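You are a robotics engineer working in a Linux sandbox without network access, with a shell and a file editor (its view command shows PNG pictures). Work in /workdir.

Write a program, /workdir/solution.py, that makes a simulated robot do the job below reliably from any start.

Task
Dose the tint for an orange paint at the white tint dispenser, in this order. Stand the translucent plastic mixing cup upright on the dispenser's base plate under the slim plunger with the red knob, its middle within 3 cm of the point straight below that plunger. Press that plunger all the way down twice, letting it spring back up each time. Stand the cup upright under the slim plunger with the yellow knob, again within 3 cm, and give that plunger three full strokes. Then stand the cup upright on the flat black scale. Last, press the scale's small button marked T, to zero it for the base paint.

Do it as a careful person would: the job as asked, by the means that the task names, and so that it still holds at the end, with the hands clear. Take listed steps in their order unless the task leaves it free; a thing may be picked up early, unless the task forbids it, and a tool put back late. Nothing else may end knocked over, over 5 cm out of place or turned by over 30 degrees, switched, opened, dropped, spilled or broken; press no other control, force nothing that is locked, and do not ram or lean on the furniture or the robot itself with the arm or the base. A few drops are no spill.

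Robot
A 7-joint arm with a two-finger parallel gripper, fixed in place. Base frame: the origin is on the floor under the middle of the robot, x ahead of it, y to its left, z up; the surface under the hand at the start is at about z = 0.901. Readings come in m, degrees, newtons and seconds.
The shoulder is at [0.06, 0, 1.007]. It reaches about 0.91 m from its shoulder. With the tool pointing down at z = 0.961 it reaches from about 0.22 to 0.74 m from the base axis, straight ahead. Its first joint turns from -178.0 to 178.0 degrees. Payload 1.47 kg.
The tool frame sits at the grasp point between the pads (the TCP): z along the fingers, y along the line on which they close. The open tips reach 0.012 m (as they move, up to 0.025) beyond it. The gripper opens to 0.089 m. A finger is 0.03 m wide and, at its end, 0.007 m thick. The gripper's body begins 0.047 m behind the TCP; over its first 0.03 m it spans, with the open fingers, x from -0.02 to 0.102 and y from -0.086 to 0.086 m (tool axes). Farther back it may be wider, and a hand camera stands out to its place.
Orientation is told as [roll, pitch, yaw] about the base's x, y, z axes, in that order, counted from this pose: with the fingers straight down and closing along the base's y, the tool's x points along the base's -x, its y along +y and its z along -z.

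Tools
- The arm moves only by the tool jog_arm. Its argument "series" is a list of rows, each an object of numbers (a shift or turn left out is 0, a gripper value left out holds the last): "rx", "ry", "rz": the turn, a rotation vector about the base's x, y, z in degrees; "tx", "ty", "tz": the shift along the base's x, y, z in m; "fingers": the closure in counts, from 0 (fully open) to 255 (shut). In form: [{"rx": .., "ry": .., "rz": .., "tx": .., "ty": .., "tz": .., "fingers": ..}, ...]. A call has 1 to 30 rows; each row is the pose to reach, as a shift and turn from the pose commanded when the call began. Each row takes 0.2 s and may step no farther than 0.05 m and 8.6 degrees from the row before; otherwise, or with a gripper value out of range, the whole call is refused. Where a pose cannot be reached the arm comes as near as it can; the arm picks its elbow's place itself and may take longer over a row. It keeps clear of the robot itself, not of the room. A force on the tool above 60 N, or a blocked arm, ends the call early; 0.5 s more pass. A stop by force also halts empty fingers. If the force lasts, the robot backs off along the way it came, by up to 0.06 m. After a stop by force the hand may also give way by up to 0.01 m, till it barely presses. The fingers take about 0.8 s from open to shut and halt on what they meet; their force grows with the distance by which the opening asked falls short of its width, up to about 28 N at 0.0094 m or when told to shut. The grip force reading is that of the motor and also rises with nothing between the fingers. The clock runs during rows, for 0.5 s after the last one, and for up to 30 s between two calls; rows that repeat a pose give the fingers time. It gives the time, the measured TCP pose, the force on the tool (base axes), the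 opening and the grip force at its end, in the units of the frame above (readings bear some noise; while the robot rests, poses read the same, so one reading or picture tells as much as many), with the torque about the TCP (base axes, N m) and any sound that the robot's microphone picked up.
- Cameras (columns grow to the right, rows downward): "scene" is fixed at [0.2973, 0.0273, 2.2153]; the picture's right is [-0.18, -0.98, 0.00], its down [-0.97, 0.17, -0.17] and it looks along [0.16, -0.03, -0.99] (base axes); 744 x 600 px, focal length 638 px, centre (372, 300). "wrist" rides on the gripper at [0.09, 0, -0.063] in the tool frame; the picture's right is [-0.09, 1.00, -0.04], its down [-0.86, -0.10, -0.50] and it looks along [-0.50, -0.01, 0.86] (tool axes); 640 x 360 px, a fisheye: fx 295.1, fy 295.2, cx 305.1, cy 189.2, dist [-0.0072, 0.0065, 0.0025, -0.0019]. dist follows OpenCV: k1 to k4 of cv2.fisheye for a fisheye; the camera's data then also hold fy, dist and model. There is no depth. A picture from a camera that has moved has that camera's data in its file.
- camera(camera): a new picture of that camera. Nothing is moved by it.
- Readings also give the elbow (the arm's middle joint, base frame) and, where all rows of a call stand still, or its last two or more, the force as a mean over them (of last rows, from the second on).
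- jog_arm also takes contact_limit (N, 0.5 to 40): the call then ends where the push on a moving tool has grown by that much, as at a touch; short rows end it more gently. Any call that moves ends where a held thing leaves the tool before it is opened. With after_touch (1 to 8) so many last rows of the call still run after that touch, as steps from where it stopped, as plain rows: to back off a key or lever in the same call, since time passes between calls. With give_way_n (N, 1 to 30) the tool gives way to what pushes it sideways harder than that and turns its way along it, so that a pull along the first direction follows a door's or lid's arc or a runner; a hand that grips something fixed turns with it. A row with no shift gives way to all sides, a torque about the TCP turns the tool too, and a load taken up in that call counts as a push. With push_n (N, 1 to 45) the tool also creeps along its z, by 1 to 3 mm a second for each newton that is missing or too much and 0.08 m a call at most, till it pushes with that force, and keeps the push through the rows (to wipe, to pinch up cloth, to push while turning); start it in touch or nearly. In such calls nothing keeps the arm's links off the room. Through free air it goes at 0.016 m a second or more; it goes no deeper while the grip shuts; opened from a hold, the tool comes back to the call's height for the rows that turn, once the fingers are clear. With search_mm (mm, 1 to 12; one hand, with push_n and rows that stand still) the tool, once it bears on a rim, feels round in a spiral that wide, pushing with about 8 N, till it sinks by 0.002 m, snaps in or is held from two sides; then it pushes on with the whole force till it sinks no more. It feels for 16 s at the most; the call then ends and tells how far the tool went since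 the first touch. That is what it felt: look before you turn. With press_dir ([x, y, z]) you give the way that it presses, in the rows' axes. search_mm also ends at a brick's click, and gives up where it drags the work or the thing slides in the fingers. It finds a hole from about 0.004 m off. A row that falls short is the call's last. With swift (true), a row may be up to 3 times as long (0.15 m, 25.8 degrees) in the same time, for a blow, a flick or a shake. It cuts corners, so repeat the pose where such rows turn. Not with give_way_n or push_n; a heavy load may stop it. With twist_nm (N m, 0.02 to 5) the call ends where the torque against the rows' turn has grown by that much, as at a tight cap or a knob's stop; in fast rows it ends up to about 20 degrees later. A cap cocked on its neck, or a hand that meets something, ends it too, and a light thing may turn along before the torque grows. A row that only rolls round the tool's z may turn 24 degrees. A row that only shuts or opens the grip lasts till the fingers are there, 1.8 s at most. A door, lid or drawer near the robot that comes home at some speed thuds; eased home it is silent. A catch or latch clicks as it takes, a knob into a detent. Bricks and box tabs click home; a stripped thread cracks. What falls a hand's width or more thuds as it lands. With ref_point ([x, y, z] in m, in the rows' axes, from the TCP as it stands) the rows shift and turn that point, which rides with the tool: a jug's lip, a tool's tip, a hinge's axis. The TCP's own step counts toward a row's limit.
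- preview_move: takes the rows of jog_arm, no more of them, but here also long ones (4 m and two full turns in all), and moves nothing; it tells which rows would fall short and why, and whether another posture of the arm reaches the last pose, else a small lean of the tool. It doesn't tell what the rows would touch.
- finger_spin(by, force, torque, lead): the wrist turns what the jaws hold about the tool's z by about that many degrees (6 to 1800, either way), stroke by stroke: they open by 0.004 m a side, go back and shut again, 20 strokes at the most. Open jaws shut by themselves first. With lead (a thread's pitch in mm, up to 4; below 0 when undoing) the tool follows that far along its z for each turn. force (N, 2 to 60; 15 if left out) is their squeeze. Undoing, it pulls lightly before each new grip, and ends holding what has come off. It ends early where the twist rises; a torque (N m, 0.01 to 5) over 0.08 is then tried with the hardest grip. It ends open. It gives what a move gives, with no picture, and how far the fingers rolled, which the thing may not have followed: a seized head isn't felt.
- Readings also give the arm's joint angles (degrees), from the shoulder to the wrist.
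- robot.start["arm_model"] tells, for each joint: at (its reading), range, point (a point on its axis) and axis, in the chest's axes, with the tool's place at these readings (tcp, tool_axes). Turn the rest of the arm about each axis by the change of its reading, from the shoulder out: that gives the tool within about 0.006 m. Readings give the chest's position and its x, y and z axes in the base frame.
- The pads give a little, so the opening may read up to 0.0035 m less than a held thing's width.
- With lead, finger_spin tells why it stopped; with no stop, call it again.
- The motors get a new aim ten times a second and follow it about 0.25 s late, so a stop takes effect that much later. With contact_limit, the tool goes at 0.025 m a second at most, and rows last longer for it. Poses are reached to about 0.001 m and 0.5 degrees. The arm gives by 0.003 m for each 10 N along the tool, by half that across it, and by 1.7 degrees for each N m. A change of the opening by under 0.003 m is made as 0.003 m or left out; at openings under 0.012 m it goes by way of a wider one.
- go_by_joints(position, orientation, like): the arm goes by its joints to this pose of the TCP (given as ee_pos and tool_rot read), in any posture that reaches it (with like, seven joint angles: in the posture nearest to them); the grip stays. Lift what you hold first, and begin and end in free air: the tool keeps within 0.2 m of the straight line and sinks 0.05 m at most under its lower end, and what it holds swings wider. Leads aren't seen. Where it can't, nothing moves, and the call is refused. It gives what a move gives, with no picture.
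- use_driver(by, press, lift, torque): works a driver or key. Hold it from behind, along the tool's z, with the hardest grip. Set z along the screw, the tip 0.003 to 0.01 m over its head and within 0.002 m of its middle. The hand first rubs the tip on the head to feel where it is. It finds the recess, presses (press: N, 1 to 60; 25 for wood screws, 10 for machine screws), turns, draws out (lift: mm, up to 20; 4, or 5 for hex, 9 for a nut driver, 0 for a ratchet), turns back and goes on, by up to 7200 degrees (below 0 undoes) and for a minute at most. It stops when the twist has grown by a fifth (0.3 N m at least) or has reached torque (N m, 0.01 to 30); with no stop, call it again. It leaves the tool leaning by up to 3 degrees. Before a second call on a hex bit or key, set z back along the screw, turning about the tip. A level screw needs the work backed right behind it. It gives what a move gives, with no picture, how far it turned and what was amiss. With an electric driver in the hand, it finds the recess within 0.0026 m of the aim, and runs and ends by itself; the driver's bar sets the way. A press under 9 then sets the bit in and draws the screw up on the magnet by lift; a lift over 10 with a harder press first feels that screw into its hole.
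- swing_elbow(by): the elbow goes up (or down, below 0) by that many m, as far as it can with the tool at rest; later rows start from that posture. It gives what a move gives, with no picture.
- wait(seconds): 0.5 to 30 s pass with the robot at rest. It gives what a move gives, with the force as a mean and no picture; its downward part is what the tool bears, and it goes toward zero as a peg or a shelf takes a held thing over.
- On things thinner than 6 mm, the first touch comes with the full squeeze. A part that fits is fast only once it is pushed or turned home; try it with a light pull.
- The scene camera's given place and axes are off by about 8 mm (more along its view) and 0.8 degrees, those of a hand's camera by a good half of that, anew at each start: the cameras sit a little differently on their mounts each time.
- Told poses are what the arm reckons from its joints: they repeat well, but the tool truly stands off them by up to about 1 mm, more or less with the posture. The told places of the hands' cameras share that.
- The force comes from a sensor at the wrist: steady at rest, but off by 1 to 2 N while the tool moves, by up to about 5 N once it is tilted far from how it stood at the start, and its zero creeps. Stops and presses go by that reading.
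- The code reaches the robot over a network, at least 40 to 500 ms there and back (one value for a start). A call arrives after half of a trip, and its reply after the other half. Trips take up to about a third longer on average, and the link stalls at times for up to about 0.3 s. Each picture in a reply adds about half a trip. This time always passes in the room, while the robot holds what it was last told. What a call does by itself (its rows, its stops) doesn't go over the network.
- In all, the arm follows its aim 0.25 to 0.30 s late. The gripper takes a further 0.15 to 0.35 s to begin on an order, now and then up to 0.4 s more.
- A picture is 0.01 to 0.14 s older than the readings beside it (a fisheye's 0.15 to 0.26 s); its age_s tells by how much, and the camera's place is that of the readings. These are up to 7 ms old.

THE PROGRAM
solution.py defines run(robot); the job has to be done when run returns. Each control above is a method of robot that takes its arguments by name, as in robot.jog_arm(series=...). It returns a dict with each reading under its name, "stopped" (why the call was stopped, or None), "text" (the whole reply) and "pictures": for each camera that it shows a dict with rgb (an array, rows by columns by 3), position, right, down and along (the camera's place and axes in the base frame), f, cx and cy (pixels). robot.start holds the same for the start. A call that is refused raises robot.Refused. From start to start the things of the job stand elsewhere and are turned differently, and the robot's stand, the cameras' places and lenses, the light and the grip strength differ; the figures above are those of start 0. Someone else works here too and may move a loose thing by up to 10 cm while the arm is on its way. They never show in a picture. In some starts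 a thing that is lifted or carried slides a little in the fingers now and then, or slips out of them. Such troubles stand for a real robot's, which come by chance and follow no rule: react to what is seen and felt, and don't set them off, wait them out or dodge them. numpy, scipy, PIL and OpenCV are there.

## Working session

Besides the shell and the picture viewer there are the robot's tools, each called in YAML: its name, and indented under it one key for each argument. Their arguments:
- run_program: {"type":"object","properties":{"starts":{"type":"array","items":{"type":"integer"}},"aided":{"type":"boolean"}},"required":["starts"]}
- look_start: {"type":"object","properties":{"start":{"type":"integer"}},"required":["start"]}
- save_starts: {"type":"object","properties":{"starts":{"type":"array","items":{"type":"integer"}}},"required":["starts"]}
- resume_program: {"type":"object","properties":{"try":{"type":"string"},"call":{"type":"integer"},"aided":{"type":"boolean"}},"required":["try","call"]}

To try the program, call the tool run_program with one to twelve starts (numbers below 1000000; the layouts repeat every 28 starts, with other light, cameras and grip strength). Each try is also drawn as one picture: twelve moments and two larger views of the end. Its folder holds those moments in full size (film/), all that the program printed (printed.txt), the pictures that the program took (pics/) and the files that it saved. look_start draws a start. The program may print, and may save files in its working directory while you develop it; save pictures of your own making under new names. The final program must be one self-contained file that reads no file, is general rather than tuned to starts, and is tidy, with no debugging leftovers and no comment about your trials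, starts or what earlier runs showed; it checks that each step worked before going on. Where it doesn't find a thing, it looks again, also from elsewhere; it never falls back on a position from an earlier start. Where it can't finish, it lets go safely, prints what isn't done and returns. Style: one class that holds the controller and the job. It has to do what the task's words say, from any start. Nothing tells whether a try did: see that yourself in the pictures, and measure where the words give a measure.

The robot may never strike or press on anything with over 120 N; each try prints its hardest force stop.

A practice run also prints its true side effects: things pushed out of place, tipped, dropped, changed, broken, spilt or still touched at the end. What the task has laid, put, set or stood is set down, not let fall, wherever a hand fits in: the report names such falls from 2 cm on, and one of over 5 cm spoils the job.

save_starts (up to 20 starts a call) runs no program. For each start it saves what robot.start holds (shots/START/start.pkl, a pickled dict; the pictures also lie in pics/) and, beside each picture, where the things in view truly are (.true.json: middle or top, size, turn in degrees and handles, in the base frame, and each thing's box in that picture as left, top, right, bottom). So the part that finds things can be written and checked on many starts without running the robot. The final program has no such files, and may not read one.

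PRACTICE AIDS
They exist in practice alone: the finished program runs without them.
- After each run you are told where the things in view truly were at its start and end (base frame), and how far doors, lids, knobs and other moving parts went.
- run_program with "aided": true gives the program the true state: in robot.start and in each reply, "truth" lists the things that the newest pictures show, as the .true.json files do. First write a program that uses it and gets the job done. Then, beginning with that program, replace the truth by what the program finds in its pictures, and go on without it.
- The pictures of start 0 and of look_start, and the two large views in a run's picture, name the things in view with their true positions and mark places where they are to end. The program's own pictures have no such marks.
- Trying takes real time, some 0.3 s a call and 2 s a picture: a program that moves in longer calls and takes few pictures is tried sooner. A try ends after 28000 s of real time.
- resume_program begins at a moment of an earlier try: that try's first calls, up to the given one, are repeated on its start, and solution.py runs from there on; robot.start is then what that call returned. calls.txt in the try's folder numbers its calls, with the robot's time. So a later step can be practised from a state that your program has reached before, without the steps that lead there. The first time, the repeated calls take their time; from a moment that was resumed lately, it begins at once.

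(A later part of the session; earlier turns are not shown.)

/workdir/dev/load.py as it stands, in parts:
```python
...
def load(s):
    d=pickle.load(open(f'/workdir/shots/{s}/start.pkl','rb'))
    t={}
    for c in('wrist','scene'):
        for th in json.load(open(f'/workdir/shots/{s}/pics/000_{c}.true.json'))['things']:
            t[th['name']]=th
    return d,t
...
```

```bash
cd /workdir && grep -v "picture jog_arm\|preview_move" runs/016_start198/log.txt | sed 's/jog_arm//; s/, /,/g' | cut -c1-230 | sed -n 1,150p
```

```text
1 survey camera {'camera': 'scene'}
      knobs_from_above -> (array([0.5726,0.2926,1.28  ]),array([0.5841,0.1763,1.28  ]))
3 survey/look_at   n=11 d=[79,236,178] r=[1,-45,3] 0 -> t=3.3 p=[0.4068,0.2281,1.4081] F=[-3.0,-2.5,1.1] gap=0.0888 J=[81,-20,-18,77,-44,93,-134]   
5 survey/look_at/picture camera {'camera': 'wrist'}
7 survey/look_at   n=6 d=[4,73,-35] r=[-2,-7,-33] 0 -> t=6.8 p=[0.4099,0.3008,1.3736] F=[-3.7,-2.5,2.0] gap=0.0888 J=[78,7,-11,57,-55,110,-106]   
9 survey/look_at/picture camera {'camera': 'wrist'}
11 survey/look_at   n=9 d=[-138,-117,-162] r=[8,40,35] 0 -> t=10.9 p=[0.2719,0.184,1.2106] F=[-0.6,-0.6,0.8] gap=0.0888 J=[88,-42,-18,111,-24,104,-121]   
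13 survey/look_at/picture camera {'camera': 'wrist'}
      mount_error -> [-0.0019  0.0013 -0.0043]
      knob_from_two_views -> [0.5756 0.2969 1.2746]
      knob_from_two_views -> [0.5994 0.1741 1.2714]
15 measure_cup/find_cup/look_at   n=3 d=[23,14,-4] r=[0,2,-15] 0 -> t=13.7 p=[0.2956,0.1983,1.2077] F=[-0.7,-0.5,0.5] gap=0.0888 J=[84,-35,-21,106,-22,103,-112]   
17 measure_cup/find_cup/look_at/picture camera {'camera': 'wrist'}
      fit_cup -> (array([0.405 ,0.1036,0.896 ]),array([-0.0631, 0.0296, 0.9976])) mid [0.4015 0.1052 0.9509] TRUE None
19 measure_cup/find_cup/look_at   n=5 d=[35,-64,-100] r=[-3,-12,-12] 0 -> t=17.7 p=[0.3299,0.1346,1.1075] F=[-1.2,-0.7,1.0] gap=0.0888 J=[75,-50,-19,134,-36,90,-100]   
21 measure_cup/find_cup/look_at/picture camera {'camera': 'wrist'}
      fit_cup -> (array([0.4039,0.1016,0.8937]),array([-0.0406, 0.0445, 0.9982])) mid [0.4017 0.1041 0.9486] TRUE None
23 dose/find_cup/look_at   n=1 d=[-1,-2,-2] r=[0,0,0] 0 -> t=21.0 p=[0.3294,0.133,1.1058] F=[-1.3,-0.7,1.4] gap=0.0888 J=[75,-50,-19,134,-36,90,-100]   
25 dose/find_cup/look_at/picture camera {'camera': 'wrist'}
      fit_cup -> (array([0.406 ,0.1042,0.8916]),array([-0.018 ,-0.0026, 0.9998])) mid [0.4051 0.104  0.9466] TRUE None
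28 dose/bring_cup/close_in   n=7 d=[-6,-25,-63] r=[-9,-28,-21] 130 -> t=25.5 p=[0.3237,0.1078,1.0427] F=[-3.4,-1.9,2.2] gap=0.0432 J=[66,-48,-2,154,-52,87,-63]   
30 dose/bring_cup/close_in/picture camera {'camera': 'wrist'}
      fit_cup -> (array([0.4041,0.1022,0.8924]),array([-0.0029,-0.0012, 1.    ])) mid [0.404  0.1021 0.9474] TRUE None
31 dose/bring_cup/close_in   n=1 d=[-2,-2,1] r=[0,0,0]  -> t=28.1 p=[0.3217,0.1059,1.0426] F=[-3.4,-1.8,2.3] gap=0.0432 J=[66,-48,-2,154,-51,87,-63]   
32 dose/bring_cup  {'contact_limit': 4} n=3 d=[50,-36,-50] r=[0,0,0]  -> t=32.1 p=[0.3714,0.0695,0.993] F=[-3.2,-2.4,2.3] gap=0.0432 J=[59,-47,-13,162,-64,75,-62]   
33 dose/bring_cup   n=1 d=[0,0,0] r=[0,0,0] 255 -> t=34.1 p=[0.3713,0.0697,0.9931] F=[-3.2,-2.4,2.3] gap=0.0112 J=[59,-47,-13,162,-64,75,-62]   
34 dose/bring_cup/carry   n=3 d=[0,0,26] r=[0,0,0]  -> t=35.5 p=[0.3717,0.0691,1.0194] F=[-3.2,-1.9,2.2] gap=0.0112 J=[60,-49,-12,159,-62,78,-66]   
36 dose/bring_cup/carry/picture camera {'camera': 'wrist'}
      fit_cup -> (array([0.4013,0.1019,0.9194]),array([0.0017,0.0036,1.    ])) mid [0.4014 0.1021 0.9744] TRUE None
37 dose/bring_cup/carry   n=7 d=[89,96,-1] r=[0,1,2]  -> t=39.3 p=[0.46,0.1661,1.0186] F=[-3.6,-1.9,2.4] gap=0.0112 J=[62,-18,-16,138,-63,66,-62]   
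39 dose/bring_cup/carry/picture camera {'camera': 'wrist'}
      fit_cup -> (array([0.4867,0.2004,0.9178]),array([ 0.0138,-0.0002, 0.9999])) mid [0.4875 0.2004 0.9728] TRUE None
40 dose/bring_cup/carry   n=7 d=[86,95,1] r=[0,1,2]  -> t=43.1 p=[0.5463,0.2611,1.0191] F=[-3.3,-1.7,2.1] gap=0.0112 J=[61,6,-17,114,-57,61,-68]   
42 dose/bring_cup/carry/picture camera {'camera': 'wrist'}
      fit_cup -> (array([0.5704,0.2959,0.9176]),array([0.0216,0.0051,0.9998])) mid [0.5715 0.2962 0.9726] TRUE None
43 dose/bring_cup/carry   n=1 d=[1,0,-5] r=[0,0,0]  -> t=45.6 p=[0.5476,0.2601,1.0142] F=[-3.2,-1.9,2.3] gap=0.0112 J=[60,6,-17,115,-56,59,-68]   
44 dose/let_go  {'contact_limit': 3} n=21 d=[0,0,-60] r=[0,0,0]  -> t=47.4 p=[0.5479,0.2604,1.0062] F=[-3.3,-1.8,2.5] gap=0.0112 J=[60,6,-17,115,-57,58,-67]  stopped in row 5: the force on the tool changed by as much as was asked;
45 dose/let_go   n=1 d=[0,0,0] r=[0,0,0] 130 -> t=48.7 p=[0.5476,0.2597,1.006] F=[-3.2,-2.0,2.2] gap=0.0432 J=[60,6,-17,115,-57,59,-67]   
46 dose/let_go   n=8 d=[-98,60,96] r=[0,0,0]  -> t=51.2 p=[0.4485,0.3203,1.1017] F=[-3.1,-2.2,2.3] gap=0.0432 J=[68,0,-8,107,-51,80,-69]   
48 dose/find_cup/look_at   n=7 d=[-35,-26,23] r=[5,28,30] 0 -> t=53.6 p=[0.4136,0.2939,1.1248] F=[-1.6,-0.7,1.8] gap=0.0888 J=[68,-15,-17,111,-24,73,-118]   
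50 dose/find_cup/look_at/picture camera {'camera': 'wrist'}
      fit_cup -> (array([0.5741,0.2968,0.907 ]),array([-0.0055,-0.0039, 1.    ])) mid [0.5738 0.2965 0.962 ] TRUE None
51 dose/pump   n=8 d=[45,-17,206] r=[-3,-28,0] 255 -> t=57.9 p=[0.4592,0.2765,1.332] F=[-3.5,-2.5,1.9] gap=0.0 J=[66,-14,-10,90,-46,78,-120]   
52 dose/pump   n=4 d=[108,21,-5] r=[0,0,0]  -> t=59.4 p=[0.5666,0.2975,1.327] F=[-3.8,-2.9,2.3] gap=0.0 J=[60,3,-18,74,-37,69,-129]   
53 dose/pump/lower_elbow swing_elbow {'by': -0.02} -> t=61.5 p=[0.5666,0.2979,1.3269] F=[-3.6,-2.9,2.1] gap=0.0 J=[114,22,-94,76,-5,62,-145]   
54 dose/pump/lower_elbow swing_elbow {'by': -0.02} -> t=62.8 p=[0.5667,0.2979,1.3267] F=[-3.4,-2.4,2.0] gap=0.0 J=[112,31,-101,76,10,62,-153]   
55 dose/pump   n=1 d=[0,0,-13] r=[0,0,0]  -> t=63.7 p=[0.5666,0.2977,1.3134] F=[-3.5,-2.3,2.2] gap=0.0 J=[114,31,-103,79,10,60,-152]   
57 dose/pump/picture camera {'camera': 'wrist'}
      knob_near -> [0.5757 0.2973 1.274 ]
58 dose/pump   n=1 d=[0,0,0] r=[0,0,0]  -> t=65.9 p=[0.5668,0.2988,1.3134] F=[-3.5,-2.4,2.1] gap=0.0 J=[114,31,-103,79,10,60,-152]   
59 dose/pump/stroke   n=6 d=[0,0,-30] r=[0,0,0]  -> t=67.8 p=[0.5674,0.2979,1.2904] F=[-1.0,-1.8,13.5] gap=0.0 J=[119,32,-106,87,10,54,-151]   
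60 dose/pump/stroke   n=1 d=[0,0,-4] r=[0,0,0]  -> t=68.8 p=[0.5674,0.2978,1.2879] F=[-1.2,-1.8,16.1] gap=0.0 J=[119,33,-106,88,10,54,-151]   
61 dose/pump/stroke   n=1 d=[0,0,-4] r=[0,0,0]  -> t=69.7 p=[0.5671,0.2977,1.2861] F=[-0.8,-1.8,17.8] gap=0.0 J=[120,33,-106,88,10,53,-151]   
62 dose/pump/stroke   n=1 d=[0,0,-4] r=[0,0,0]  -> t=70.7 p=[0.5671,0.2978,1.2841] F=[-0.3,-1.7,20.4] gap=0.0 J=[120,33,-107,89,10,52,-151]   
63 dose/pump/stroke   n=1 d=[0,0,-4] r=[0,0,0]  -> t=71.7 p=[0.5669,0.2979,1.2837] F=[0.0,-1.4,24.8] gap=0.0 J=[121,33,-107,90,10,52,-151]   
64 dose/pump/stroke   n=5 d=[0,0,46] r=[0,0,0]  -> t=73.5 p=[0.5673,0.2983,1.3124] F=[-3.5,-2.5,2.1] gap=0.0 J=[114,31,-103,80,10,60,-152]   
65 dose/pump   n=1 d=[0,0,1] r=[0,0,0]  -> t=74.4 p=[0.5666,0.2983,1.3136] F=[-3.5,-2.6,2.1] gap=0.0 J=[114,31,-103,79,10,60,-152]   
67 dose/pump/sprung_back/picture camera {'camera': 'wrist'}
      knob_near -> [0.5757 0.2975 1.274 ]
68 dose/pump   n=1 d=[0,0,-1] r=[0,0,0]  -> t=76.7 p=[0.5675,0.2981,1.3125] F=[-3.5,-2.5,1.9] gap=0.0 J=[114,31,-103,80,10,60,-152]   
69 dose/pump/stroke   n=5 d=[0,0,-30] r=[0,0,0]  -> t=78.5 p=[0.5672,0.2974,1.2909] F=[-3.1,-3.1,12.3] gap=0.0 J=[118,32,-105,86,10,55,-152]   
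70 dose/pump/stroke   n=1 d=[0,0,-4] r=[0,0,0]  -> t=79.4 p=[0.5671,0.2974,1.2891] F=[-2.3,-2.9,14.9] gap=0.0 J=[119,32,-106,87,10,55,-151]   
71 dose/pump/stroke   n=1 d=[0,0,-4] r=[0,0,0]  -> t=80.3 p=[0.567,0.2973,1.2867] F=[-2.3,-2.7,17.2] gap=0.0 J=[119,32,-106,88,10,54,-151]   
72 dose/pump/stroke   n=1 d=[0,0,-4] r=[0,0,0]  -> t=81.2 p=[0.5669,0.2976,1.2844] F=[-2.1,-3.0,19.7] gap=0.0 J=[120,33,-106,88,10,53,-151]   
73 dose/pump/stroke   n=1 d=[0,0,-4] r=[0,0,0]  -> t=82.2 p=[0.5667,0.2974,1.2837] F=[-1.3,-2.7,24.3] gap=0.0 J=[120,33,-107,89,10,53,-151]   
74 dose/pump/stroke   n=1 d=[0,0,-4] r=[0,0,0]  -> t=83.1 p=[0.5666,0.2973,1.2836] F=[-0.9,-2.5,28.4] gap=0.0 J=[121,33,-107,90,10,52,-151]   
75 dose/pump/stroke   n=5 d=[0,0,50] r=[0,0,0]  -> t=84.9 p=[0.5673,0.2981,1.3129] F=[-3.6,-2.6,2.0] gap=0.0 J=[114,31,-102,79,9,61,-152]   
76 dose/pump   n=1 d=[0,0,0] r=[0,0,0]  -> t=86.0 p=[0.5675,0.2978,1.3129] F=[-3.5,-2.7,2.1] gap=0.0 J=[114,31,-102,79,10,60,-152]   
78 dose/pump/sprung_back/picture camera {'camera': 'wrist'}
      knob_near -> [0.5757 0.2973 1.274 ]
79 dose/pump   n=5 d=[-138,-26,18] r=[0,0,0]  -> t=89.9 p=[0.4285,0.2712,1.3318] F=[-3.7,-2.5,1.9] gap=0.0 J=[115,-26,-36,92,-66,96,-109]   
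81 dose/find_cup/look_at   n=8 d=[-15,23,-213] r=[2,28,0] 0 -> t=92.4 p=[0.4131,0.2957,1.1185] F=[-1.1,-0.8,1.5] gap=0.0888 J=[121,-30,-54,110,-46,85,-102]   
83 dose/find_cup/look_at/picture camera {'camera': 'wrist'}
      fit_cup -> (array([0.5772,0.2939,0.9051]),array([-0.0429, 0.04  , 0.9983])) mid [0.5749 0.2961 0.96  ] TRUE None
86 dose/bring_cup/close_in   n=8 d=[30,34,-23] r=[-7,-31,-30] 130 -> t=97.2 p=[0.4433,0.3289,1.0952] F=[-3.7,-2.0,2.1] gap=0.044 J=[116,4,-55,107,-51,81,-67]   
88 dose/bring_cup/close_in/picture camera {'camera': 'wrist'}
      fit_cup -> (array([0.5825,0.2918,0.9033]),array([-0.0114, 0.0089, 0.9999])) mid [0.5818 0.2923 0.9583] TRUE None
89 dose/bring_cup/close_in   n=3 d=[53,-32,-43] r=[0,0,0] 130 -> t=100.2 p=[0.4965,0.2958,1.0525] F=[-3.3,-2.0,2.6] gap=0.044 J=[109,6,-58,112,-52,69,-68]   
91 dose/bring_cup/close_in/picture camera {'camera': 'wrist'}
      fit_cup -> (array([0.5754,0.2937,0.905 ]),array([0.0046,0.0135,0.9999])) mid [0.5756 0.2944 0.96  ] TRUE None
92 dose/bring_cup/close_in   n=1 d=[-7,2,1] r=[0,0,0]  -> t=102.9 p=[0.4888,0.2989,1.0537] F=[-3.6,-2.1,2.3] gap=0.044 J=[110,6,-57,112,-53,70,-67]   
93 dose/bring_cup  {'contact_limit': 4} n=3 d=[54,-35,-47] r=[0,0,0]  -> t=105.6 p=[0.5163,0.2822,1.0312] F=[-3.3,-2.2,3.9] gap=0.044 J=[108,10,-62,114,-52,62,-68]  stopped in row 2: the force on the tool changed by as much as was
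94 dose/bring_cup/let_go   n=1 d=[0,0,0] r=[0,0,0] 130 -> t=106.6 p=[0.5159,0.2813,1.031] F=[-3.4,-2.1,4.8] gap=0.0444 J=[108,10,-62,114,-52,62,-68]   
95 dose/bring_cup/let_go   n=8 d=[-101,66,89] r=[0,0,0]  -> t=108.9 p=[0.4144,0.3465,1.12] F=[-3.5,-2.0,2.7] gap=0.044 J=[118,4,-52,102,-49,87,-68]   
98 dose/bring_cup/close_in   n=3 d=[40,14,-25] r=[1,-1,-15] 130 -> t=110.8 p=[0.4549,0.3605,1.095] F=[-3.0,-1.5,2.7] gap=0.044 J=[105,27,-55,86,-31,87,-71]   
100 dose/bring_cup/close_in/picture camera {'camera': 'wrist'}
      fit_cup -> (array([0.5753,0.2929,0.9041]),array([0.005 ,0.0073,1.    ])) mid [0.5755 0.2933 0.9591] TRUE None
101 dose/bring_cup/close_in   n=3 d=[37,-42,-43] r=[0,0,0] 130 -> t=113.8 p=[0.4912,0.3188,1.0522] F=[-3.1,-1.7,2.5] gap=0.044 J=[102,24,-56,97,-34,78,-68]   
103 dose/bring_cup/close_in/picture camera {'camera': 'wrist'}
      fit_cup -> (array([0.575 ,0.2929,0.9047]),array([0.008 ,0.0051,1.    ])) mid [0.5755 0.2932 0.9597] TRUE None
104 dose/bring_cup/close_in   n=1 d=[0,0,1] r=[0,0,0]  -> t=116.4 p=[0.4913,0.3186,1.0532] F=[-3.0,-1.6,2.1] gap=0.044 J=[103,24,-56,97,-34,78,-68]   
105 dose/bring_cup  {'contact_limit': 4} n=3 d=[44,-47,-48] r=[0,0,0]  -> t=118.5 p=[0.5051,0.3036,1.0386] F=[-3.4,-1.4,3.6] gap=0.044 J=[101,24,-56,100,-36,74,-67]  stopped in row 2: the force on the tool changed by as much as wa
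106 dose/bring_cup/let_go   n=1 d=[0,0,0] r=[0,0,0] 130 -> t=119.4 p=[0.505,0.3035,1.0386] F=[-3.1,-1.5,2.9] gap=0.044 J=[101,24,-56,100,-36,74,-67]   
107 dose/bring_cup/let_go   n=8 d=[-82,88,89] r=[0,0,0]  -> t=121.8 p=[0.4218,0.3917,1.1269] F=[-3.2,-1.8,1.9] gap=0.044 J=[103,30,-51,75,-30,96,-72]   
110 dose/bring_cup/close_in   n=6 d=[19,-103,-30] r=[-1,1,33] 130 -> t=124.0 p=[0.4407,0.2898,1.0975] F=[-3.8,-2.6,1.9] gap=0.044 J=[116,-25,-48,125,-73,82,-71]   
112 dose/bring_cup/close_in/picture camera {'camera': 'wrist'}
      fit_cup -> (array([0.5762,0.291 ,0.905 ]),array([-0.0016, 0.0009, 1.    ])) mid [0.5761 0.291  0.96  ] TRUE None
113 dose/bring_cup/close_in   n=3 d=[53,-18,-42] r=[0,0,0] 130 -> t=127.1 p=[0.4945,0.271,1.0553] F=[-3.9,-2.5,2.3] gap=0.044 J=[116,-21,-59,126,-77,70,-70]   
115 dose/bring_cup/close_in/picture camera {'camera': 'wrist'}
      fit_cup -> (array([0.5826,0.2887,0.9059]),array([ 0.0424,-0.0082, 0.9991])) mid [0.5849 0.2883 0.9608] TRUE None
116 dose/bring_cup/close_in   n=1 d=[6,-2,1] r=[0,0,0]  -> t=129.7 p=[0.5001,0.2688,1.0555] F=[-3.7,-2.5,2.9] gap=0.044 J=[115,-22,-60,126,-78,69,-71]   
117 dose/bring_cup  {'contact_limit': 4} n=3 d=[62,-17,-48] r=[0,0,0]  -> t=133.6 p=[0.562,0.2523,1.0088] F=[-3.9,-2.5,2.4] gap=0.044 J=[133,-9,-92,123,-78,51,-70]   
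118 dose/bring_cup   n=1 d=[0,0,0] r=[0,0,0] 255 -> t=135.2 p=[0.5625,0.2518,1.009] F=[-3.5,-2.7,4.7] gap=0.0104 J=[133,-9,-91,123,-78,51,-70]   
119 dose/bring_cup/carry   n=2 d=[0,0,13] r=[0,0,0]  -> t=136.3 p=[0.5629,0.252,1.0217] F=[-3.7,-2.5,2.2] gap=0.01 J=[127,-9,-86,122,-76,52,-72]   
121 dose/bring_cup/carry/picture camera {'camera': 'wrist'}
      fit_cup -> (array([0.58  ,0.2896,0.9174]),array([0.0082,0.0362,0.9993])) mid [0.5804 0.2916 0.9723] TRUE None
122 dose/bring_cup/carry   n=6 d=[7,-116,0] r=[3,2,-17]  -> t=140.2 p=[0.5692,0.1354,1.0215] F=[-2.8,-2.1,1.9] gap=0.01 J=[107,-19,-71,126,-77,65,-68]   
124 dose/bring_cup/carry/picture camera {'camera': 'wrist'}
      fit_cup -> (array([0.5944,0.1722,0.918 ]),array([ 0.0341,-0.0208, 0.9992])) mid [0.5962 0.171  0.973 ] TRUE None
125 dose/bring_cup/carry   n=1 d=[0,1,-5] r=[0,0,0]  -> t=142.8 p=[0.5695,0.1372,1.0168] F=[-3.1,-1.8,1.9] gap=0.01 J=[108,-19,-72,126,-77,64,-67]   
126 dose/let_go  {'contact_limit': 3} n=21 d=[0,0,-60] r=[0,0,0]  -> t=144.5 p=[0.5702,0.1372,1.0101] F=[-3.2,-2.0,2.7] gap=0.01 J=[108,-18,-73,126,-77,62,-66]  stopped in row 5: the force on the tool changed by as much as was ask
127 dose/let_go   n=1 d=[0,0,0] r=[0,0,0] 130 -> t=146.0 p=[0.5702,0.1372,1.0101] F=[-3.3,-2.1,2.4] gap=0.0436 J=[108,-18,-73,126,-77,62,-66]   
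128 dose/let_go   n=8 d=[-98,60,96] r=[0,0,0]  -> t=148.4 p=[0.4714,0.1971,1.1062] F=[-3.2,-2.0,2.3] gap=0.044 J=[104,-26,-45,123,-68,87,-68]   
130 dose/find_cup/look_at   n=6 d=[-37,-11,19] r=[8,27,19] 0 -> t=150.5 p=[0.434,0.1864,1.1248] F=[-1.0,-0.8,1.4] gap=0.0884 J=[109,-42,-47,115,-51,94,-97]   
132 dose/find_cup/look_at/picture camera {'camera': 'wrist'}
      fit_cup -> (array([0.5987,0.17  ,0.9054]),array([-0.0106, 0.0101, 0.9999])) mid [0.5981 0.1705 0.9604] TRUE None
133 dose/pump   n=8 d=[49,-30,203] r=[-9,-27,0] 255 -> t=154.8 p=[0.4831,0.1557,1.3287] F=[-3.5,-2.0,2.5] gap=0.0 J=[105,-32,-36,95,-70,99,-110]   
134 dose/pump   n=4 d=[108,21,-5] r=[0,0,0]  -> t=156.5 p=[0.5913,0.1762,1.3229] F=[-3.2,-2.2,2.3] gap=0.0 J=[122,-17,-72,79,-61,82,-118]   
135 dose/pump/lower_elbow swing_elbow {'by': -0.02} -> t=157.8 p=[0.5913,0.1767,1.3226] F=[-3.6,-2.6,2.4] gap=0.0 J=[134,-28,-68,78,-76,92,-115]   
136 dose/pump/lower_elbow swing_elbow {'by': -0.02} -> t=158.9 p=[0.5914,0.1763,1.3226] F=[-3.4,-2.1,2.3] gap=0.0 J=[139,-35,-64,78,-85,99,-114]   
137 dose/pump   n=1 d=[0,1,-12] r=[0,0,0]  -> t=159.9 p=[0.5907,0.1776,1.3106] F=[-3.4,-2.4,2.5] gap=0.0 J=[137,-36,-64,81,-85,98,-112]   
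139 dose/pump/picture camera {'camera': 'wrist'}
      knob_near -> [0.5998 0.1755 1.2708]
140 dose/pump   n=1 d=[1,1,-1] r=[0,0,0]  -> t=162.0 p=[0.5912,0.1784,1.3096] F=[-3.4,-2.4,1.9] gap=0.0 J=[138,-36,-64,82,-85,98,-111]   
141 dose/pump/stroke   n=5 d=[0,0,-30] r=[0,0,0]  -> t=163.8 p=[0.5911,0.1783,1.2877] F=[0.6,-2.8,16.7] gap=0.0 J=[134,-38,-62,88,-87,97,-108]   
142 dose/pump/stroke   n=1 d=[0,0,-4] r=[0,0,0]  -> t=164.8 p=[0.5911,0.1782,1.285] F=[1.5,-3.3,19.8] gap=0.0 J=[134,-39,-61,89,-87,97,-107]   
143 dose/pump/stroke   n=1 d=[0,0,-4] r=[0,0,0]  -> t=165.7 p=[0.5909,0.1782,1.2833] F=[2.9,-3.3,23.8] gap=0.0 J=[133,-39,-61,89,-87,96,-107]   
144 dose/pump/stroke   n=1 d=[0,0,-4] r=[0,0,0]  -> t=166.7 p=[0.5906,0.1781,1.2832] F=[4.6,-3.0,31.4] gap=0.0 J=[133,-39,-61,90,-87,96,-106]   
145 dose/pump/stroke   n=5 d=[0,0,42] r=[0,0,0]  -> t=168.4 p=[0.5918,0.1781,1.3089] F=[-3.4,-1.8,2.3] gap=0.0 J=[138,-36,-64,81,-85,99,-112]   
146 dose/pump   n=1 d=[0,0,1] r=[0,0,0]  -> t=169.3 p=[0.5913,0.1786,1.3104] F=[-3.3,-2.4,2.1] gap=0.0 J=[138,-36,-64,82,-85,98,-112]   
148 dose/pump/sprung_back/picture camera {'camera': 'wrist'}
      knob_near -> [0.5998 0.1755 1.2709]
149 dose/pump   n=1 d=[0,0,-1] r=[0,0,0]  -> t=171.6 p=[0.5915,0.1783,1.3096] F=[-3.5,-2.5,2.1] gap=0.0 J=[138,-36,-64,81,-85,98,-112]   
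150 dose/pump/stroke   n=5 d=[0,0,-30] r=[0,0,0]  -> t=173.3 p=[0.5906,0.1781,1.2877] F=[0.6,-3.0,16.8] gap=0.0 J=[134,-39,-61,88,-86,97,-108]   
151 dose/pump/stroke   n=1 d=[0,0,-4] r=[0,0,0]  -> t=174.2 p=[0.5907,0.1783,1.2851] F=[1.1,-3.2,19.7] gap=0.0 J=[134,-39,-61,88,-86,97,-108]   
152 dose/pump/stroke   n=1 d=[0,0,-4] r=[0,0,0]  -> t=175.2 p=[0.5908,0.1782,1.2835] F=[0.2,-3.4,23.6] gap=0.0 J=[133,-39,-61,89,-87,96,-108]   
153 dose/pump/stroke   n=1 d=[0,0,-4] r=[0,0,0]  -> t=176.1 p=[0.5905,0.1781,1.2834] F=[2.3,-3.2,31.2] gap=0.0 J=[133,-39,-60,90,-87,96,-107]   
154 dose/pump/stroke   n=5 d=[0,0,42] r=[0,0,0]  -> t=177.8 p=[0.5913,0.178,1.3098] F=[-3.4,-2.4,2.2] gap=0.0 J=[138,-36,-63,81,-85,99,-112]   
155 dose/pump   n=1 d=[0,0,0] r=[0,0,0]  -> t=178.7 p=[0.592,0.1788,1.3094] F=[-3.4,-2.5,2.3] gap=0.0 J=[138,-36,-64,81,-85,99,-112]   
157 dose/pump/sprung_back/picture camera {'camera': 'wrist'}
      knob_near -> [0.5998 0.1753 1.2707]
158 dose/pump   n=1 d=[0,-1,0] r=[0,0,0]  -> t=180.8 p=[0.5909,0.1783,1.3095] F=[-3.5,-2.4,2.4] gap=0.0 J=[137,-36,-63,82,-85,98,-112]   
159 dose/pump/stroke   n=5 d=[0,0,-30] r=[0,0,0]  -> t=182.7 p=[0.591,0.1775,1.2878] F=[0.3,-2.5,16.8] gap=0.0 J=[134,-39,-61,88,-87,97,-108]   
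160 dose/pump/stroke   n=1 d=[0,0,-4] r=[0,0,0]  -> t=183.7 p=[0.591,0.1777,1.285] F=[1.0,-3.3,19.6] gap=0.0 J=[133,-39,-61,89,-87,97,-108]   
161 dose/pump/stroke   n=1 d=[0,0,-4] r=[0,0,0]  -> t=184.7 p=[0.5909,0.1777,1.2836] F=[2.4,-3.0,24.1] gap=0.0 J=[133,-39,-61,90,-87,96,-108]   
162 dose/pump/stroke   n=1 d=[0,0,-4] r=[0,0,0]  -> t=185.6 p=[0.5907,0.1777,1.2835] F=[2.7,-4.8,31.1] gap=0.0 J=[133,-39,-61,90,-87,96,-107]   
163 dose/pump/stroke   n=5 d=[0,0,42] r=[0,0,0]  -> t=187.4 p=[0.5906,0.1781,1.31] F=[-3.2,-2.3,2.3] gap=0.0 J=[137,-36,-63,82,-85,98,-112]   
164 dose/pump   n=1 d=[1,0,0] r=[0,0,0]  -> t=188.3 p=[0.5922,0.1785,1.3098] F=[-3.2,-2.2,2.1] gap=0.0 J=[138,-36,-64,82,-85,98,-112]   
166 dose/pump/sprung_back/picture camera {'camera': 'wrist'}
      knob_near -> [0.5999 0.1756 1.2708]
```

```bash
cd /workdir && python3 - <<'E'
import pickle,numpy as np
L=pickle.load(open('runs/016_start198/log.pkl','rb'))
for n,name,a,k,out,tr in L['calls']:
    if name=='fit_cup':
        x=[t for t in tr if t['name']=='mixing cup']
        print(n,None if out is None else np.round(out[0]+.055*out[1],4),x[0] if n<20 else [x[0].get(q) for q in x[0] if 'pos' in q or 'cent' in q or 'tilt' in q or 'lean' in q])
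print(L['state'])
for r in L['rec']:
    if r[0] in (93,105,94): print(r[4]['text'])
E
grep -n "pinch\|def " dev/base.py dev/collect.py | head -60
```

```text
17 [0.4015 0.1052 0.9509] {'name': 'mixing cup', 'centre': [0.401, 0.105, 0.948], 'size': [0.104, 0.104, 0.11], 'yaw': 56.0, 'tilt': 0, 'foot_top_z': [0.893, 1.003]}
21 [0.4017 0.1041 0.9486] [[0.401, 0.105, 0.948], 0]
25 [0.4051 0.104  0.9466] [[0.401, 0.105, 0.948], 0]
30 [0.404  0.1021 0.9474] [[0.401, 0.105, 0.948], 0]
36 [0.4014 0.1021 0.9744] [[0.401, 0.104, 0.974], 0]
39 [0.4875 0.2004 0.9728] [[0.487, 0.201, 0.973], 0]
42 [0.5715 0.2962 0.9726] [[0.572, 0.297, 0.973], 1]
50 [0.5738 0.2965 0.962 ] [[0.574, 0.296, 0.96], 0]
83 [0.5749 0.2961 0.96  ] [[0.574, 0.296, 0.96], 0]
88 [0.5818 0.2923 0.9583] [[0.574, 0.296, 0.96], 0]
91 [0.5756 0.2944 0.96  ] [[0.574, 0.296, 0.96], 0]
100 [0.5755 0.2933 0.9591] [[0.574, 0.295, 0.96], 0]
103 [0.5755 0.2932 0.9597] [[0.574, 0.295, 0.96], 0]
112 [0.5761 0.291  0.96  ] [[0.575, 0.293, 0.96], 0]
115 [0.5849 0.2883 0.9608] [[0.575, 0.293, 0.96], 0]
121 [0.5804 0.2916 0.9723] [[0.58, 0.292, 0.972], 2]
124 [0.5962 0.171  0.973 ] [[0.596, 0.172, 0.973], 2]
132 [0.5981 0.1705 0.9604] [[0.598, 0.171, 0.96], 0]
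175 [0.5972 0.1705 0.961 ] [[0.598, 0.171, 0.96], 0]
180 [0.6024 0.1684 0.9589] [[0.598, 0.171, 0.96], 0]
183 [0.6015 0.1685 0.9581] [[0.598, 0.171, 0.96], 0]
189 [0.6022 0.1689 0.9805] [[0.601, 0.17, 0.98], 0]
192 [0.526  0.2547 0.9795] [[0.525, 0.256, 0.979], 0]
195 [0.4549 0.3409 0.9774] [[0.448, 0.34, 0.978], 1]
198 [0.3723 0.4237 0.9791] [[0.366, 0.421, 0.98], 0]
212 [0.3646 0.4206 0.971 ] [[0.367, 0.422, 0.966], 0]
{'position': array([0.2792, 0.3707, 1.0904]), 'axes': array([[-0.89246688, -0.41151436,  0.18482101],
       [-0.40296425,  0.91140328,  0.08344988],
       [-0.2027873 ,  0.        , -0.97922281]]), 'mount': array([ 0.0855, -0.0047, -0.0637]), 'mount_fix': array([-0.00191257,  0.0012537 , -0.00425916]), 'knobs': {'red': array([0.57564172, 0.29688441, 1.27463984]), 'yellow': array([0.59943259, 0.17414379, 1.27140608])}, 'origin': array([0.57564172, 0.29688441, 0.89302296]), 'face': np.float64(10.969641930294964), 'cup': array([0.36456119, 0.42057094, 0.91600914]), 'cup_size': np.float64(1.0028790975286497), 'at_cup': False}
time_s: 105.6
ee_pos: [0.5163, 0.2822, 1.0312]
tool_rot: [7.8, -53.0, -42.7]
force: [-3.3, -2.2, 3.9]
moment: [0.34, -0.08, 0.42]
finger_gap: 0.044
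gripper_force: 0.2
joint angles: [108.3, 9.7, -61.6, 114.2, -51.5, 62.4, -67.8]
elbow: [0.0811, 0.0848, 1.292]
joints allow a turn about the tool's z of: [240.0, -110.0]
chest position: [-0.0003, 0.0, 1.007]
chest axes: [[1.0, 0.0, 0.0], [0.0, 1.0, 0.0], [0.0, 0.0, 1.0]]
stopped in row 2: the force on the tool changed by as much as was asked; the commanded pose now lies on the row's line, as far along as the tool got
time_s: 106.6
ee_pos: [0.5159, 0.2813, 1.031]
tool_rot: [7.8, -53.0, -42.7]
force: [-3.4, -2.1, 4.8]
mean force: [-3.38, -2.14, 4.47]
moment: [0.37, -0.11, 0.44]
finger_gap: 0.0444
gripper_force: 0.7
joint angles: [108.4, 9.5, -61.6, 114.3, -51.7, 62.5, -67.6]
elbow: [0.0811, 0.0841, 1.292]
joints allow a turn about the tool's z of: [240.0, -110.0]
chest position: [-0.0003, 0.0, 1.007]
chest axes: [[1.0, 0.0, 0.0001], [0.0, 1.0, 0.0], [-0.0001, 0.0, 1.0]]
time_s: 118.5
ee_pos: [0.5051, 0.3036, 1.0386]
tool_rot: [9.3, -53.1, -58.6]
force: [-3.4, -1.4, 3.6]
moment: [0.32, -0.16, 0.42]
finger_gap: 0.044
gripper_force: 0.0
joint angles: [101.0, 23.8, -55.9, 99.6, -35.6, 74.2, -67.0]
elbow: [0.0751, 0.1511, 1.2629]
joints allow a turn about the tool's z of: [300.0, -110.0]
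chest position: [-0.0003, 0.0, 1.007]
chest axes: [[1.0, 0.0, 0.0], [0.0, 1.0, 0.0], [0.0, 0.0, 1.0]]
stopped in row 2: the force on the tool changed by as much as was asked; the commanded pose now lies on the row's line, as far along as the tool got
dev/base.py:4:def ori(yaw=0,pitch=0,spin=0):
dev/base.py:7:    def __init__(s,robot):
dev/base.py:11:    def show(s,tag=''):
dev/base.py:14:    def move(s,p=None,R=None,step=.03,turn=6,fingers=None,**kw):
dev/base.py:30:    def sync(s):
dev/base.py:32:    def grip(s,v,n=1):
dev/base.py:34:    def pic(s,cam='wrist'):
dev/collect.py:3:def hv(d): return np.array([np.cos(np.radians(d)),np.sin(np.radians(d)),0])
dev/collect.py:6:def roomy(p,R):
dev/collect.py:10:def run(robot):
dev/collect.py:14:    def snap(tag,cam='wrist'):
dev/collect.py:25:    def move(*a,**k):
dev/collect.py:39:    def pinch(c,z,head,pitch=50):
dev/collect.py:42:    def choose(poses,wish,lo,hi):
dev/collect.py:53:    def heading(c,back=.075,wish=None):
dev/collect.py:54:        def poses(h):
dev/collect.py:55:            p,R=pinch(c,z0,h); return [(p-back*R[:,2],R),(p,R)]
dev/collect.py:57:    def look(tag,P,D,pitch,off,fingers=None,aim=24):
dev/collect.py:61:    def carry(goal,zg,hg,tag):
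dev/collect.py:66:            p,R=pinch(cup,z,h)
dev/collect.py:75:        p2,R2=pinch(goal,zg,heading(goal,far,hg))
dev/collect.py:84:    def place(goal,zg,hg,tag):
dev/collect.py:90:    def press(k,n,name):
dev/collect.py:95:        def swivel():
```

```bash
cd /workdir && grep "stroke\|push_button\|tare" runs/016_start199/log.txt | grep -v "picture jog_arm\|preview_move" | sed 's/jog_arm//; s/, /,/g; s/r=\[0,0,0\]//; s/gap=0.0 //' | cut -c1-200 | awk 'NR<=24 || NR>44'; cat runs/015_start199/calls.txt | awk '{printf "%s:%s ", $1, substr($4,1,3)}' | fold -w 200
```

```text
60 dose/pump/stroke   n=5 d=[0,0,-30]   -> t=61.4 p=[0.5839,-0.3767,1.3047] F=[1.9,-1.2,15.3] J=[21,22,-65,68,-10,60,-140]   
61 dose/pump/stroke   n=1 d=[0,0,-4]   -> t=62.2 p=[0.5838,-0.3768,1.3034] F=[2.4,-2.1,18.0] J=[21,22,-65,68,-10,59,-140]   
62 dose/pump/stroke   n=1 d=[0,0,-4]   -> t=63.0 p=[0.5838,-0.3765,1.3019] F=[3.8,-2.5,21.7] J=[22,21,-66,69,-11,58,-139]   
63 dose/pump/stroke   n=1 d=[0,0,-4]   -> t=63.9 p=[0.5834,-0.3767,1.3008] F=[4.0,-2.2,24.3] J=[23,21,-66,70,-12,58,-139]   
64 dose/pump/stroke   n=1 d=[0,0,-4]   -> t=64.7 p=[0.5834,-0.3766,1.2991] F=[4.6,-3.1,28.2] J=[24,20,-66,71,-12,57,-138]   
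65 dose/pump/stroke   n=1 d=[0,0,-4]   -> t=65.5 p=[0.5834,-0.3763,1.2979] F=[3.3,-1.2,31.2] J=[24,20,-66,72,-13,56,-138]   
66 dose/pump/stroke   n=1 d=[0,0,-4]   -> t=66.3 p=[0.5833,-0.3763,1.2965] F=[3.1,-1.3,34.1] J=[25,20,-67,73,-13,56,-137]   
67 dose/pump/stroke   n=1 d=[0,0,-4]   -> t=67.1 p=[0.5833,-0.3762,1.295] F=[4.1,-1.9,37.9] J=[26,19,-67,74,-14,55,-136]   
68 dose/pump/stroke   n=1 d=[0,0,-4]   -> t=67.9 p=[0.5832,-0.3762,1.2939] F=[4.1,-1.5,41.3] J=[26,19,-67,74,-15,54,-136]   
69 dose/pump/stroke   n=1 d=[0,0,-4]   -> t=68.8 p=[0.5831,-0.3761,1.2938] F=[4.5,-1.7,45.6] J=[27,18,-68,75,-15,54,-136]   
70 dose/pump/stroke   n=7 d=[0,0,66]   -> t=70.8 p=[0.5852,-0.3771,1.3225] F=[-0.2,0.3,-0.4] J=[13,25,-60,58,-6,66,-144]   
75 dose/pump/stroke   n=5 d=[0,0,-30]   -> t=75.8 p=[0.5844,-0.3764,1.3047] F=[3.9,-2.1,14.8] J=[21,22,-66,67,-9,60,-141]   
76 dose/pump/stroke   n=1 d=[0,0,-4]   -> t=76.6 p=[0.5844,-0.3763,1.303] F=[4.7,-3.0,18.8] J=[22,22,-66,69,-10,59,-140]   
77 dose/pump/stroke   n=1 d=[0,0,-4]   -> t=77.4 p=[0.5843,-0.3761,1.3017] F=[4.1,-1.2,22.0] J=[23,22,-66,69,-10,58,-140]   
78 dose/pump/stroke   n=1 d=[0,0,-4]   -> t=78.2 p=[0.5844,-0.376,1.3005] F=[4.3,-1.7,24.8] J=[23,21,-66,70,-11,58,-139]   
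79 dose/pump/stroke   n=1 d=[0,0,-4]   -> t=79.0 p=[0.5841,-0.376,1.2991] F=[4.9,-2.3,28.6] J=[24,21,-67,71,-12,57,-139]   
80 dose/pump/stroke   n=1 d=[0,0,-4]   -> t=79.9 p=[0.5841,-0.3759,1.2977] F=[5.2,-2.3,31.5] J=[25,20,-67,72,-12,56,-138]   
81 dose/pump/stroke   n=1 d=[0,0,-4]   -> t=80.7 p=[0.5839,-0.3757,1.2964] F=[5.3,-2.4,34.7] J=[25,20,-68,73,-13,55,-138]   
82 dose/pump/stroke   n=1 d=[0,0,-4]   -> t=81.5 p=[0.5839,-0.3758,1.2948] F=[5.9,-2.6,37.9] J=[26,20,-68,74,-14,55,-137]   
83 dose/pump/stroke   n=1 d=[0,0,-4]   -> t=82.3 p=[0.584,-0.3756,1.2938] F=[4.1,-1.4,41.0] J=[26,19,-68,74,-14,54,-137]   
84 dose/pump/stroke   n=1 d=[0,0,-4]   -> t=83.1 p=[0.5839,-0.3755,1.2937] F=[4.3,-2.0,45.9] J=[27,19,-68,75,-15,54,-136]   
85 dose/pump/stroke   n=7 d=[0,0,66]   -> t=85.2 p=[0.585,-0.3766,1.3227] F=[-0.3,0.0,-0.3] J=[13,25,-61,58,-5,66,-144]   
126 dose/pump/stroke   n=5 d=[0,0,-30]   -> t=131.7 p=[0.5033,-0.4672,1.3043] F=[2.8,-2.1,16.1] J=[18,37,-91,68,19,60,-154]   
127 dose/pump/stroke   n=1 d=[0,0,-4]   -> t=132.5 p=[0.5033,-0.467,1.3029] F=[3.4,-2.4,19.6] J=[19,37,-91,70,19,59,-154]   
156 dose/pump/stroke   n=5 d=[0,0,-30]   -> t=159.7 p=[0.5024,-0.4673,1.3042] F=[3.4,-2.2,16.9] J=[18,37,-91,68,18,61,-154]   
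157 dose/pump/stroke   n=1 d=[0,0,-4]   -> t=160.5 p=[0.5021,-0.4672,1.3029] F=[3.6,-2.7,19.5] J=[18,37,-91,69,18,60,-154]   
158 dose/pump/stroke   n=1 d=[0,0,-4]   -> t=161.3 p=[0.5022,-0.467,1.3016] F=[4.3,-3.1,22.9] J=[19,37,-92,70,18,59,-154]   
159 dose/pump/stroke   n=1 d=[0,0,-4]   -> t=162.2 p=[0.502,-0.4667,1.3001] F=[4.7,-4.3,26.6] J=[20,37,-92,71,18,58,-154]   
160 dose/pump/stroke   n=1 d=[0,0,-4]   -> t=163.0 p=[0.502,-0.4668,1.2988] F=[3.7,-3.8,29.5] J=[20,37,-92,72,18,57,-153]   
161 dose/pump/stroke   n=1 d=[0,0,-4]   -> t=163.8 p=[0.5019,-0.4668,1.2974] F=[4.6,-4.2,32.4] J=[21,37,-93,73,17,57,-153]   
162 dose/pump/stroke   n=1 d=[0,0,-4]   -> t=164.6 p=[0.5018,-0.4665,1.2959] F=[4.7,-4.8,35.6] J=[22,37,-93,74,17,56,-153]   
163 dose/pump/stroke   n=1 d=[0,0,-4]   -> t=165.4 p=[0.5017,-0.4665,1.2944] F=[5.8,-5.5,39.6] J=[23,37,-94,75,17,55,-153]   
164 dose/pump/stroke   n=1 d=[0,0,-4]   -> t=166.2 p=[0.5018,-0.4662,1.2934] F=[5.6,-5.6,42.9] J=[23,37,-94,75,17,54,-153]   
165 dose/pump/stroke   n=1 d=[0,0,-4]   -> t=167.1 p=[0.5017,-0.466,1.2933] F=[5.2,-4.5,48.1] J=[24,37,-94,76,17,53,-153]   
166 dose/pump/stroke   n=7 d=[0,0,66]   -> t=169.1 p=[0.5029,-0.4682,1.3205] F=[-0.2,0.0,-0.6] J=[10,36,-85,59,17,67,-154]   
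217 tare/find_scale/look_at   n=4 d=[-87,63,-40] r=[0,0,7] 0 -> t=221.2 p=[0.5076,0.0528,1.1024] F=[-0.4,0.5,-0.5] gap=0.089 J=[120,39,-125,118,22,67,-156]   
219 tare/find_scale/look_at/picture camera {'camera': 'wrist'}
221 tare   n=3 d=[50,-72,-3] r=[6,8,-2] 255 -> t=224.1 p=[0.5582,-0.0195,1.1] F=[-0.1,0.4,-0.4] J=[98,17,-108,102,11,73,-154]   
222 tare   n=4 d=[0,1,-100]   -> t=225.5 p=[0.5572,-0.0186,0.9984] F=[-0.1,0.0,-0.7] J=[96,17,-102,117,12,57,-153]   
224 tare/picture camera {'camera': 'wrist'}
225 tare/push_button   n=3 d=[2,0,-41]   -> t=227.7 p=[0.5601,-0.018,0.9577] F=[0.1,0.4,-0.3] J=[89,16,-93,122,12,50,-152]   
226 tare/push_button   n=1 d=[-1,0,0]   -> t=228.5 p=[0.5588,-0.0182,0.9578] F=[-0.1,0.4,-0.5] J=[90,16,-94,122,12,50,-152]   
227 tare/push_button   n=4 d=[0,0,-11]   -> t=230.0 p=[0.5596,-0.0184,0.949] F=[-1.7,-0.1,3.7] J=[87,16,-91,122,12,48,-152] click  
228 tare/push_button   n=1 d=[0,0,-3]   -> t=230.8 p=[0.5596,-0.0185,0.9487] F=[-5.3,1.0,10.5] J=[86,15,-90,122,12,48,-152]   
229 tare/push_button   n=1 d=[0,0,-3]   -> t=231.6 p=[0.5601,-0.0185,0.9486] F=[-5.4,1.6,16.0] J=[86,15,-90,122,12,48,-152]   
230 tare/push_button   n=3 d=[0,0,27]   -> t=232.8 p=[0.5586,-0.0179,0.968] F=[0.1,0.1,-0.6] J=[92,15,-96,121,11,51,-152]   
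231 tare   n=5 d=[-1,-1,132]   -> t=234.4 p=[0.5585,-0.0195,1.0999] F=[0.0,0.2,-0.7] J=[99,17,-108,102,11,73,-153]   
232 tare wait {'seconds': 3} -> t=238.0 p=[0.5587,-0.0191,1.0997] F=[-0.3,0.4,-0.6] J=[99,17,-108,102,10,73,-153]   
234 tare/picture camera {'camera': 'wrist'}
1:cam 2:pre 3:jog 4:jog 5:cam 6:pre 7:jog 8:jog 9:cam 10:pre 11:jog 12:jog 13:cam 14:pre 15:jog 16:jog 17:cam 18:pre 19:jog 20:jog 21:cam 22:pre 23:jog 24:jog 25:cam 26:pre 27:pre 28:jog 29:jog 30:cam
 31:jog 32:jog 33:jog 34:jog 35:jog 36:cam 37:jog 38:jog 39:cam 40:jog 41:jog 42:cam 43:jog 44:jog 45:jog 46:jog 47:pre 48:jog 49:jog 50:cam 51:jog 52:jog 53:swi 54:jog 55:jog 56:cam 57:jog 58:jog 59:
jog 60:jog 61:jog 62:jog 63:jog 64:jog 65:jog 66:jog 67:jog 68:jog 69:jog 70:jog 71:cam 72:jog 73:jog 74:jog 75:jog 76:jog 77:jog 78:jog 79:jog 80:jog 81:jog 82:jog 83:jog 84:jog 85:jog 86:cam 87:jog 
88:pre 89:jog 90:jog 91:cam 92:pre 93:pre 94:jog 95:jog 96:cam 97:jog 98:jog 99:cam 100:jog 101:jog 102:jog 103:jog 104:jog 105:cam 106:jog 107:jog 108:cam 109:jog 110:jog 111:jog 112:jog 113:pre 114:
jog 115:jog 116:cam 117:jog 118:jog 119:swi 120:jog 121:jog 122:cam 123:jog 124:jog 125:jog 126:jog 127:jog 128:jog 129:jog 130:jog 131:jog 132:jog 133:jog 134:jog 135:jog 136:jog 137:cam 138:jog 139:
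jog 140:jog 141:jog 142:jog 143:jog 144:jog 145:jog 146:jog 147:jog 148:jog 149:jog 150:jog 151:jog 152:cam 153:jog 154:jog 155:jog 156:jog 157:jog 158:jog 159:jog 160:jog 161:jog 162:jog 163:jog 164:
jog 165:jog 166:jog 167:cam 168:jog 169:pre 170:jog 171:jog 172:cam 173:pre 174:jog 175:jog 176:cam 177:pre 178:pre 179:jog 180:jog 181:cam 182:jog 183:jog 184:cam 185:jog 186:jog 187:jog 188:jog 189:
jog 190:cam 191:jog 192:jog 193:cam 194:jog 195:jog 196:cam 197:jog 198:jog 199:cam 200:jog 201:jog 202:cam 203:jog 204:jog 205:jog 206:pre 207:jog 208:jog 209:cam 210:pre 211:jog 212:jog 213:cam 214:
pre 215:jog 216:jog 217:cam 218:pre 219:jog 220:jog 221:jog 222:cam 223:jog 224:jog 225:jog 226:jog 227:jog 228:jog 229:jog 230:wai 231:jog 232:cam 
```

```bash
cd /workdir && awk '{printf "%s:%s:%.1f ", $1, substr($4,1,1), $2-t; t=$2}' runs/015_start199/calls.txt | fold -w 200; echo; grep "stroke" runs/016_start199/log.txt | awk -F'F=' '{print $2}' | cut -d']' -f1 | tr -d '[ ' | tr '\n' ' '
```

```text
1:c:0.1 2:p:0.2 3:j:3.3 4:j:0.9 5:c:0.0 6:p:0.2 7:j:1.8 8:j:0.8 9:c:0.1 10:p:0.1 11:j:2.3 12:j:0.8 13:c:0.1 14:p:0.3 15:j:1.2 16:j:0.9 17:c:0.1 18:p:0.9 19:j:1.4 20:j:0.8 21:c:0.1 22:p:0.9 23:j:0.8 24
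:j:0.9 25:c:0.1 26:p:0.8 27:p:0.1 28:j:1.9 29:j:0.8 30:c:0.1 31:j:1.3 32:j:3.8 33:j:1.6 34:j:1.3 35:j:0.8 36:c:0.1 37:j:2.2 38:j:0.8 39:c:0.1 40:j:2.3 41:j:0.9 42:c:0.0 43:j:1.4 44:j:1.4 45:j:1.4 46:j
:2.3 47:p:0.0 48:j:2.0 49:j:0.8 50:c:0.1 51:j:3.1 52:j:1.6 53:s:1.3 54:j:0.9 55:j:0.8 56:c:0.1 57:j:0.9 58:j:1.6 59:j:0.8 60:j:0.8 61:j:0.8 62:j:0.9 63:j:0.8 64:j:0.8 65:j:0.8 66:j:0.8 67:j:0.8 68:j:2
.0 69:j:0.9 70:j:0.8 71:c:0.1 72:j:0.9 73:j:1.6 74:j:0.8 75:j:0.8 76:j:0.8 77:j:0.9 78:j:0.8 79:j:0.8 80:j:0.8 81:j:0.8 82:j:0.9 83:j:2.0 84:j:0.8 85:j:0.8 86:c:0.1 87:j:1.8 88:p:0.1 89:j:2.3 90:j:0.8
 91:c:0.1 92:p:0.9 93:p:0.1 94:j:1.8 95:j:0.8 96:c:0.1 97:j:1.8 98:j:0.8 99:c:0.1 100:j:1.3 101:j:3.9 102:j:1.2 103:j:1.0 104:j:0.9 105:c:0.1 106:j:2.3 107:j:0.8 108:c:0.1 109:j:1.4 110:j:1.6 111:j:1.
6 112:j:2.2 113:p:0.2 114:j:1.9 115:j:0.8 116:c:0.1 117:j:3.1 118:j:1.4 119:s:1.2 120:j:0.8 121:j:0.8 122:c:0.1 123:j:0.9 124:j:1.8 125:j:0.8 126:j:0.8 127:j:0.8 128:j:0.9 129:j:0.8 130:j:0.8 131:j:0.
8 132:j:0.8 133:j:0.8 134:j:2.1 135:j:0.8 136:j:0.8 137:c:0.1 138:j:0.9 139:j:1.6 140:j:0.8 141:j:0.8 142:j:0.8 143:j:0.9 144:j:0.8 145:j:0.8 146:j:0.8 147:j:0.8 148:j:0.8 149:j:2.1 150:j:0.8 151:j:0.
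8 152:c:0.1 153:j:0.9 154:j:1.8 155:j:0.8 156:j:0.8 157:j:0.8 158:j:0.9 159:j:0.8 160:j:0.8 161:j:0.8 162:j:0.8 163:j:0.9 164:j:2.0 165:j:0.8 166:j:0.8 167:c:0.1 168:j:1.7 169:p:0.1 170:j:3.2 171:j:0.
8 172:c:0.1 173:p:0.2 174:j:2.8 175:j:0.8 176:c:0.1 177:p:0.9 178:p:0.1 179:j:1.7 180:j:0.8 181:c:0.1 182:j:1.8 183:j:0.8 184:c:0.1 185:j:1.3 186:j:3.8 187:j:2.0 188:j:1.0 189:j:0.8 190:c:0.1 191:j:2.
6 192:j:0.8 193:c:0.1 194:j:2.5 195:j:0.8 196:c:0.1 197:j:2.8 198:j:0.8 199:c:0.1 200:j:1.5 201:j:0.8 202:c:0.1 203:j:1.5 204:j:1.4 205:j:1.7 206:p:0.1 207:j:1.8 208:j:0.8 209:c:0.1 210:p:0.2 211:j:1.
4 212:j:0.9 213:c:0.0 214:p:1.0 215:j:1.6 216:j:0.8 217:c:0.1 218:p:0.2 219:j:1.2 220:j:1.4 221:j:0.8 222:c:0.1 223:j:1.3 224:j:0.9 225:j:1.4 226:j:0.8 227:j:0.8 228:j:1.8 229:j:1.6 230:w:3.6 231:j:0.
8 232:c:0.1 
1.9,-1.2,15.3 2.4,-2.1,18.0 3.8,-2.5,21.7 4.0,-2.2,24.3 4.6,-3.1,28.2 3.3,-1.2,31.2 3.1,-1.3,34.1 4.1,-1.9,37.9 4.1,-1.5,41.3 4.5,-1.7,45.6 -0.2,0.3,-0.4 3.9,-2.1,14.8 4.7,-3.0,18.8 4.1,-1.2,22.0 4.3,-1.7,24.8 4.9,-2.3,28.6 5.2,-2.3,31.5 5.3,-2.4,34.7 5.9,-2.6,37.9 4.1,-1.4,41.0 4.3,-2.0,45.9 -0.3,0.0,-0.3 2.8,-2.1,16.1 3.4,-2.4,19.6 4.2,-3.3,22.8 4.7,-3.7,26.0 5.5,-4.5,29.4 5.8,-4.9,32.3 6.3,-5.6,36.0 6.7,-5.8,39.1 6.9,-6.8,43.1 6.8,-5.0,47.5 -0.2,0.3,-0.6 2.1,-3.5,16.1 2.9,-4.2,19.2 3.5,-5.0,22.4 4.2,-5.9,25.7 4.4,-6.3,29.0 5.4,-6.8,32.2 4.5,-4.7,34.8 4.9,-5.4,38.5 5.6,-5.6,42.6 6.1,-6.8,47.1 0.2,0.0,-0.7 3.4,-2.2,16.9 3.6,-2.7,19.5 4.3,-3.1,22.9 4.7,-4.3,26.6 3.7,-3.8,29.5 4.6,-4.2,32.4 4.7,-4.8,35.6 5.8,-5.5,39.6 5.6,-5.6,42.9 5.2,-4.5,48.1 -0.2,0.0,-0.6 
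```

```bash
cd /workdir && cat > solution.py <<'E'
def run(robot):
    print(robot.start['text'])
    r=robot.jog_arm(series=[{'tz':0.009*i} for i in (1,2,3)])
    print(r['text'])
E
```

```text
(no output)
```

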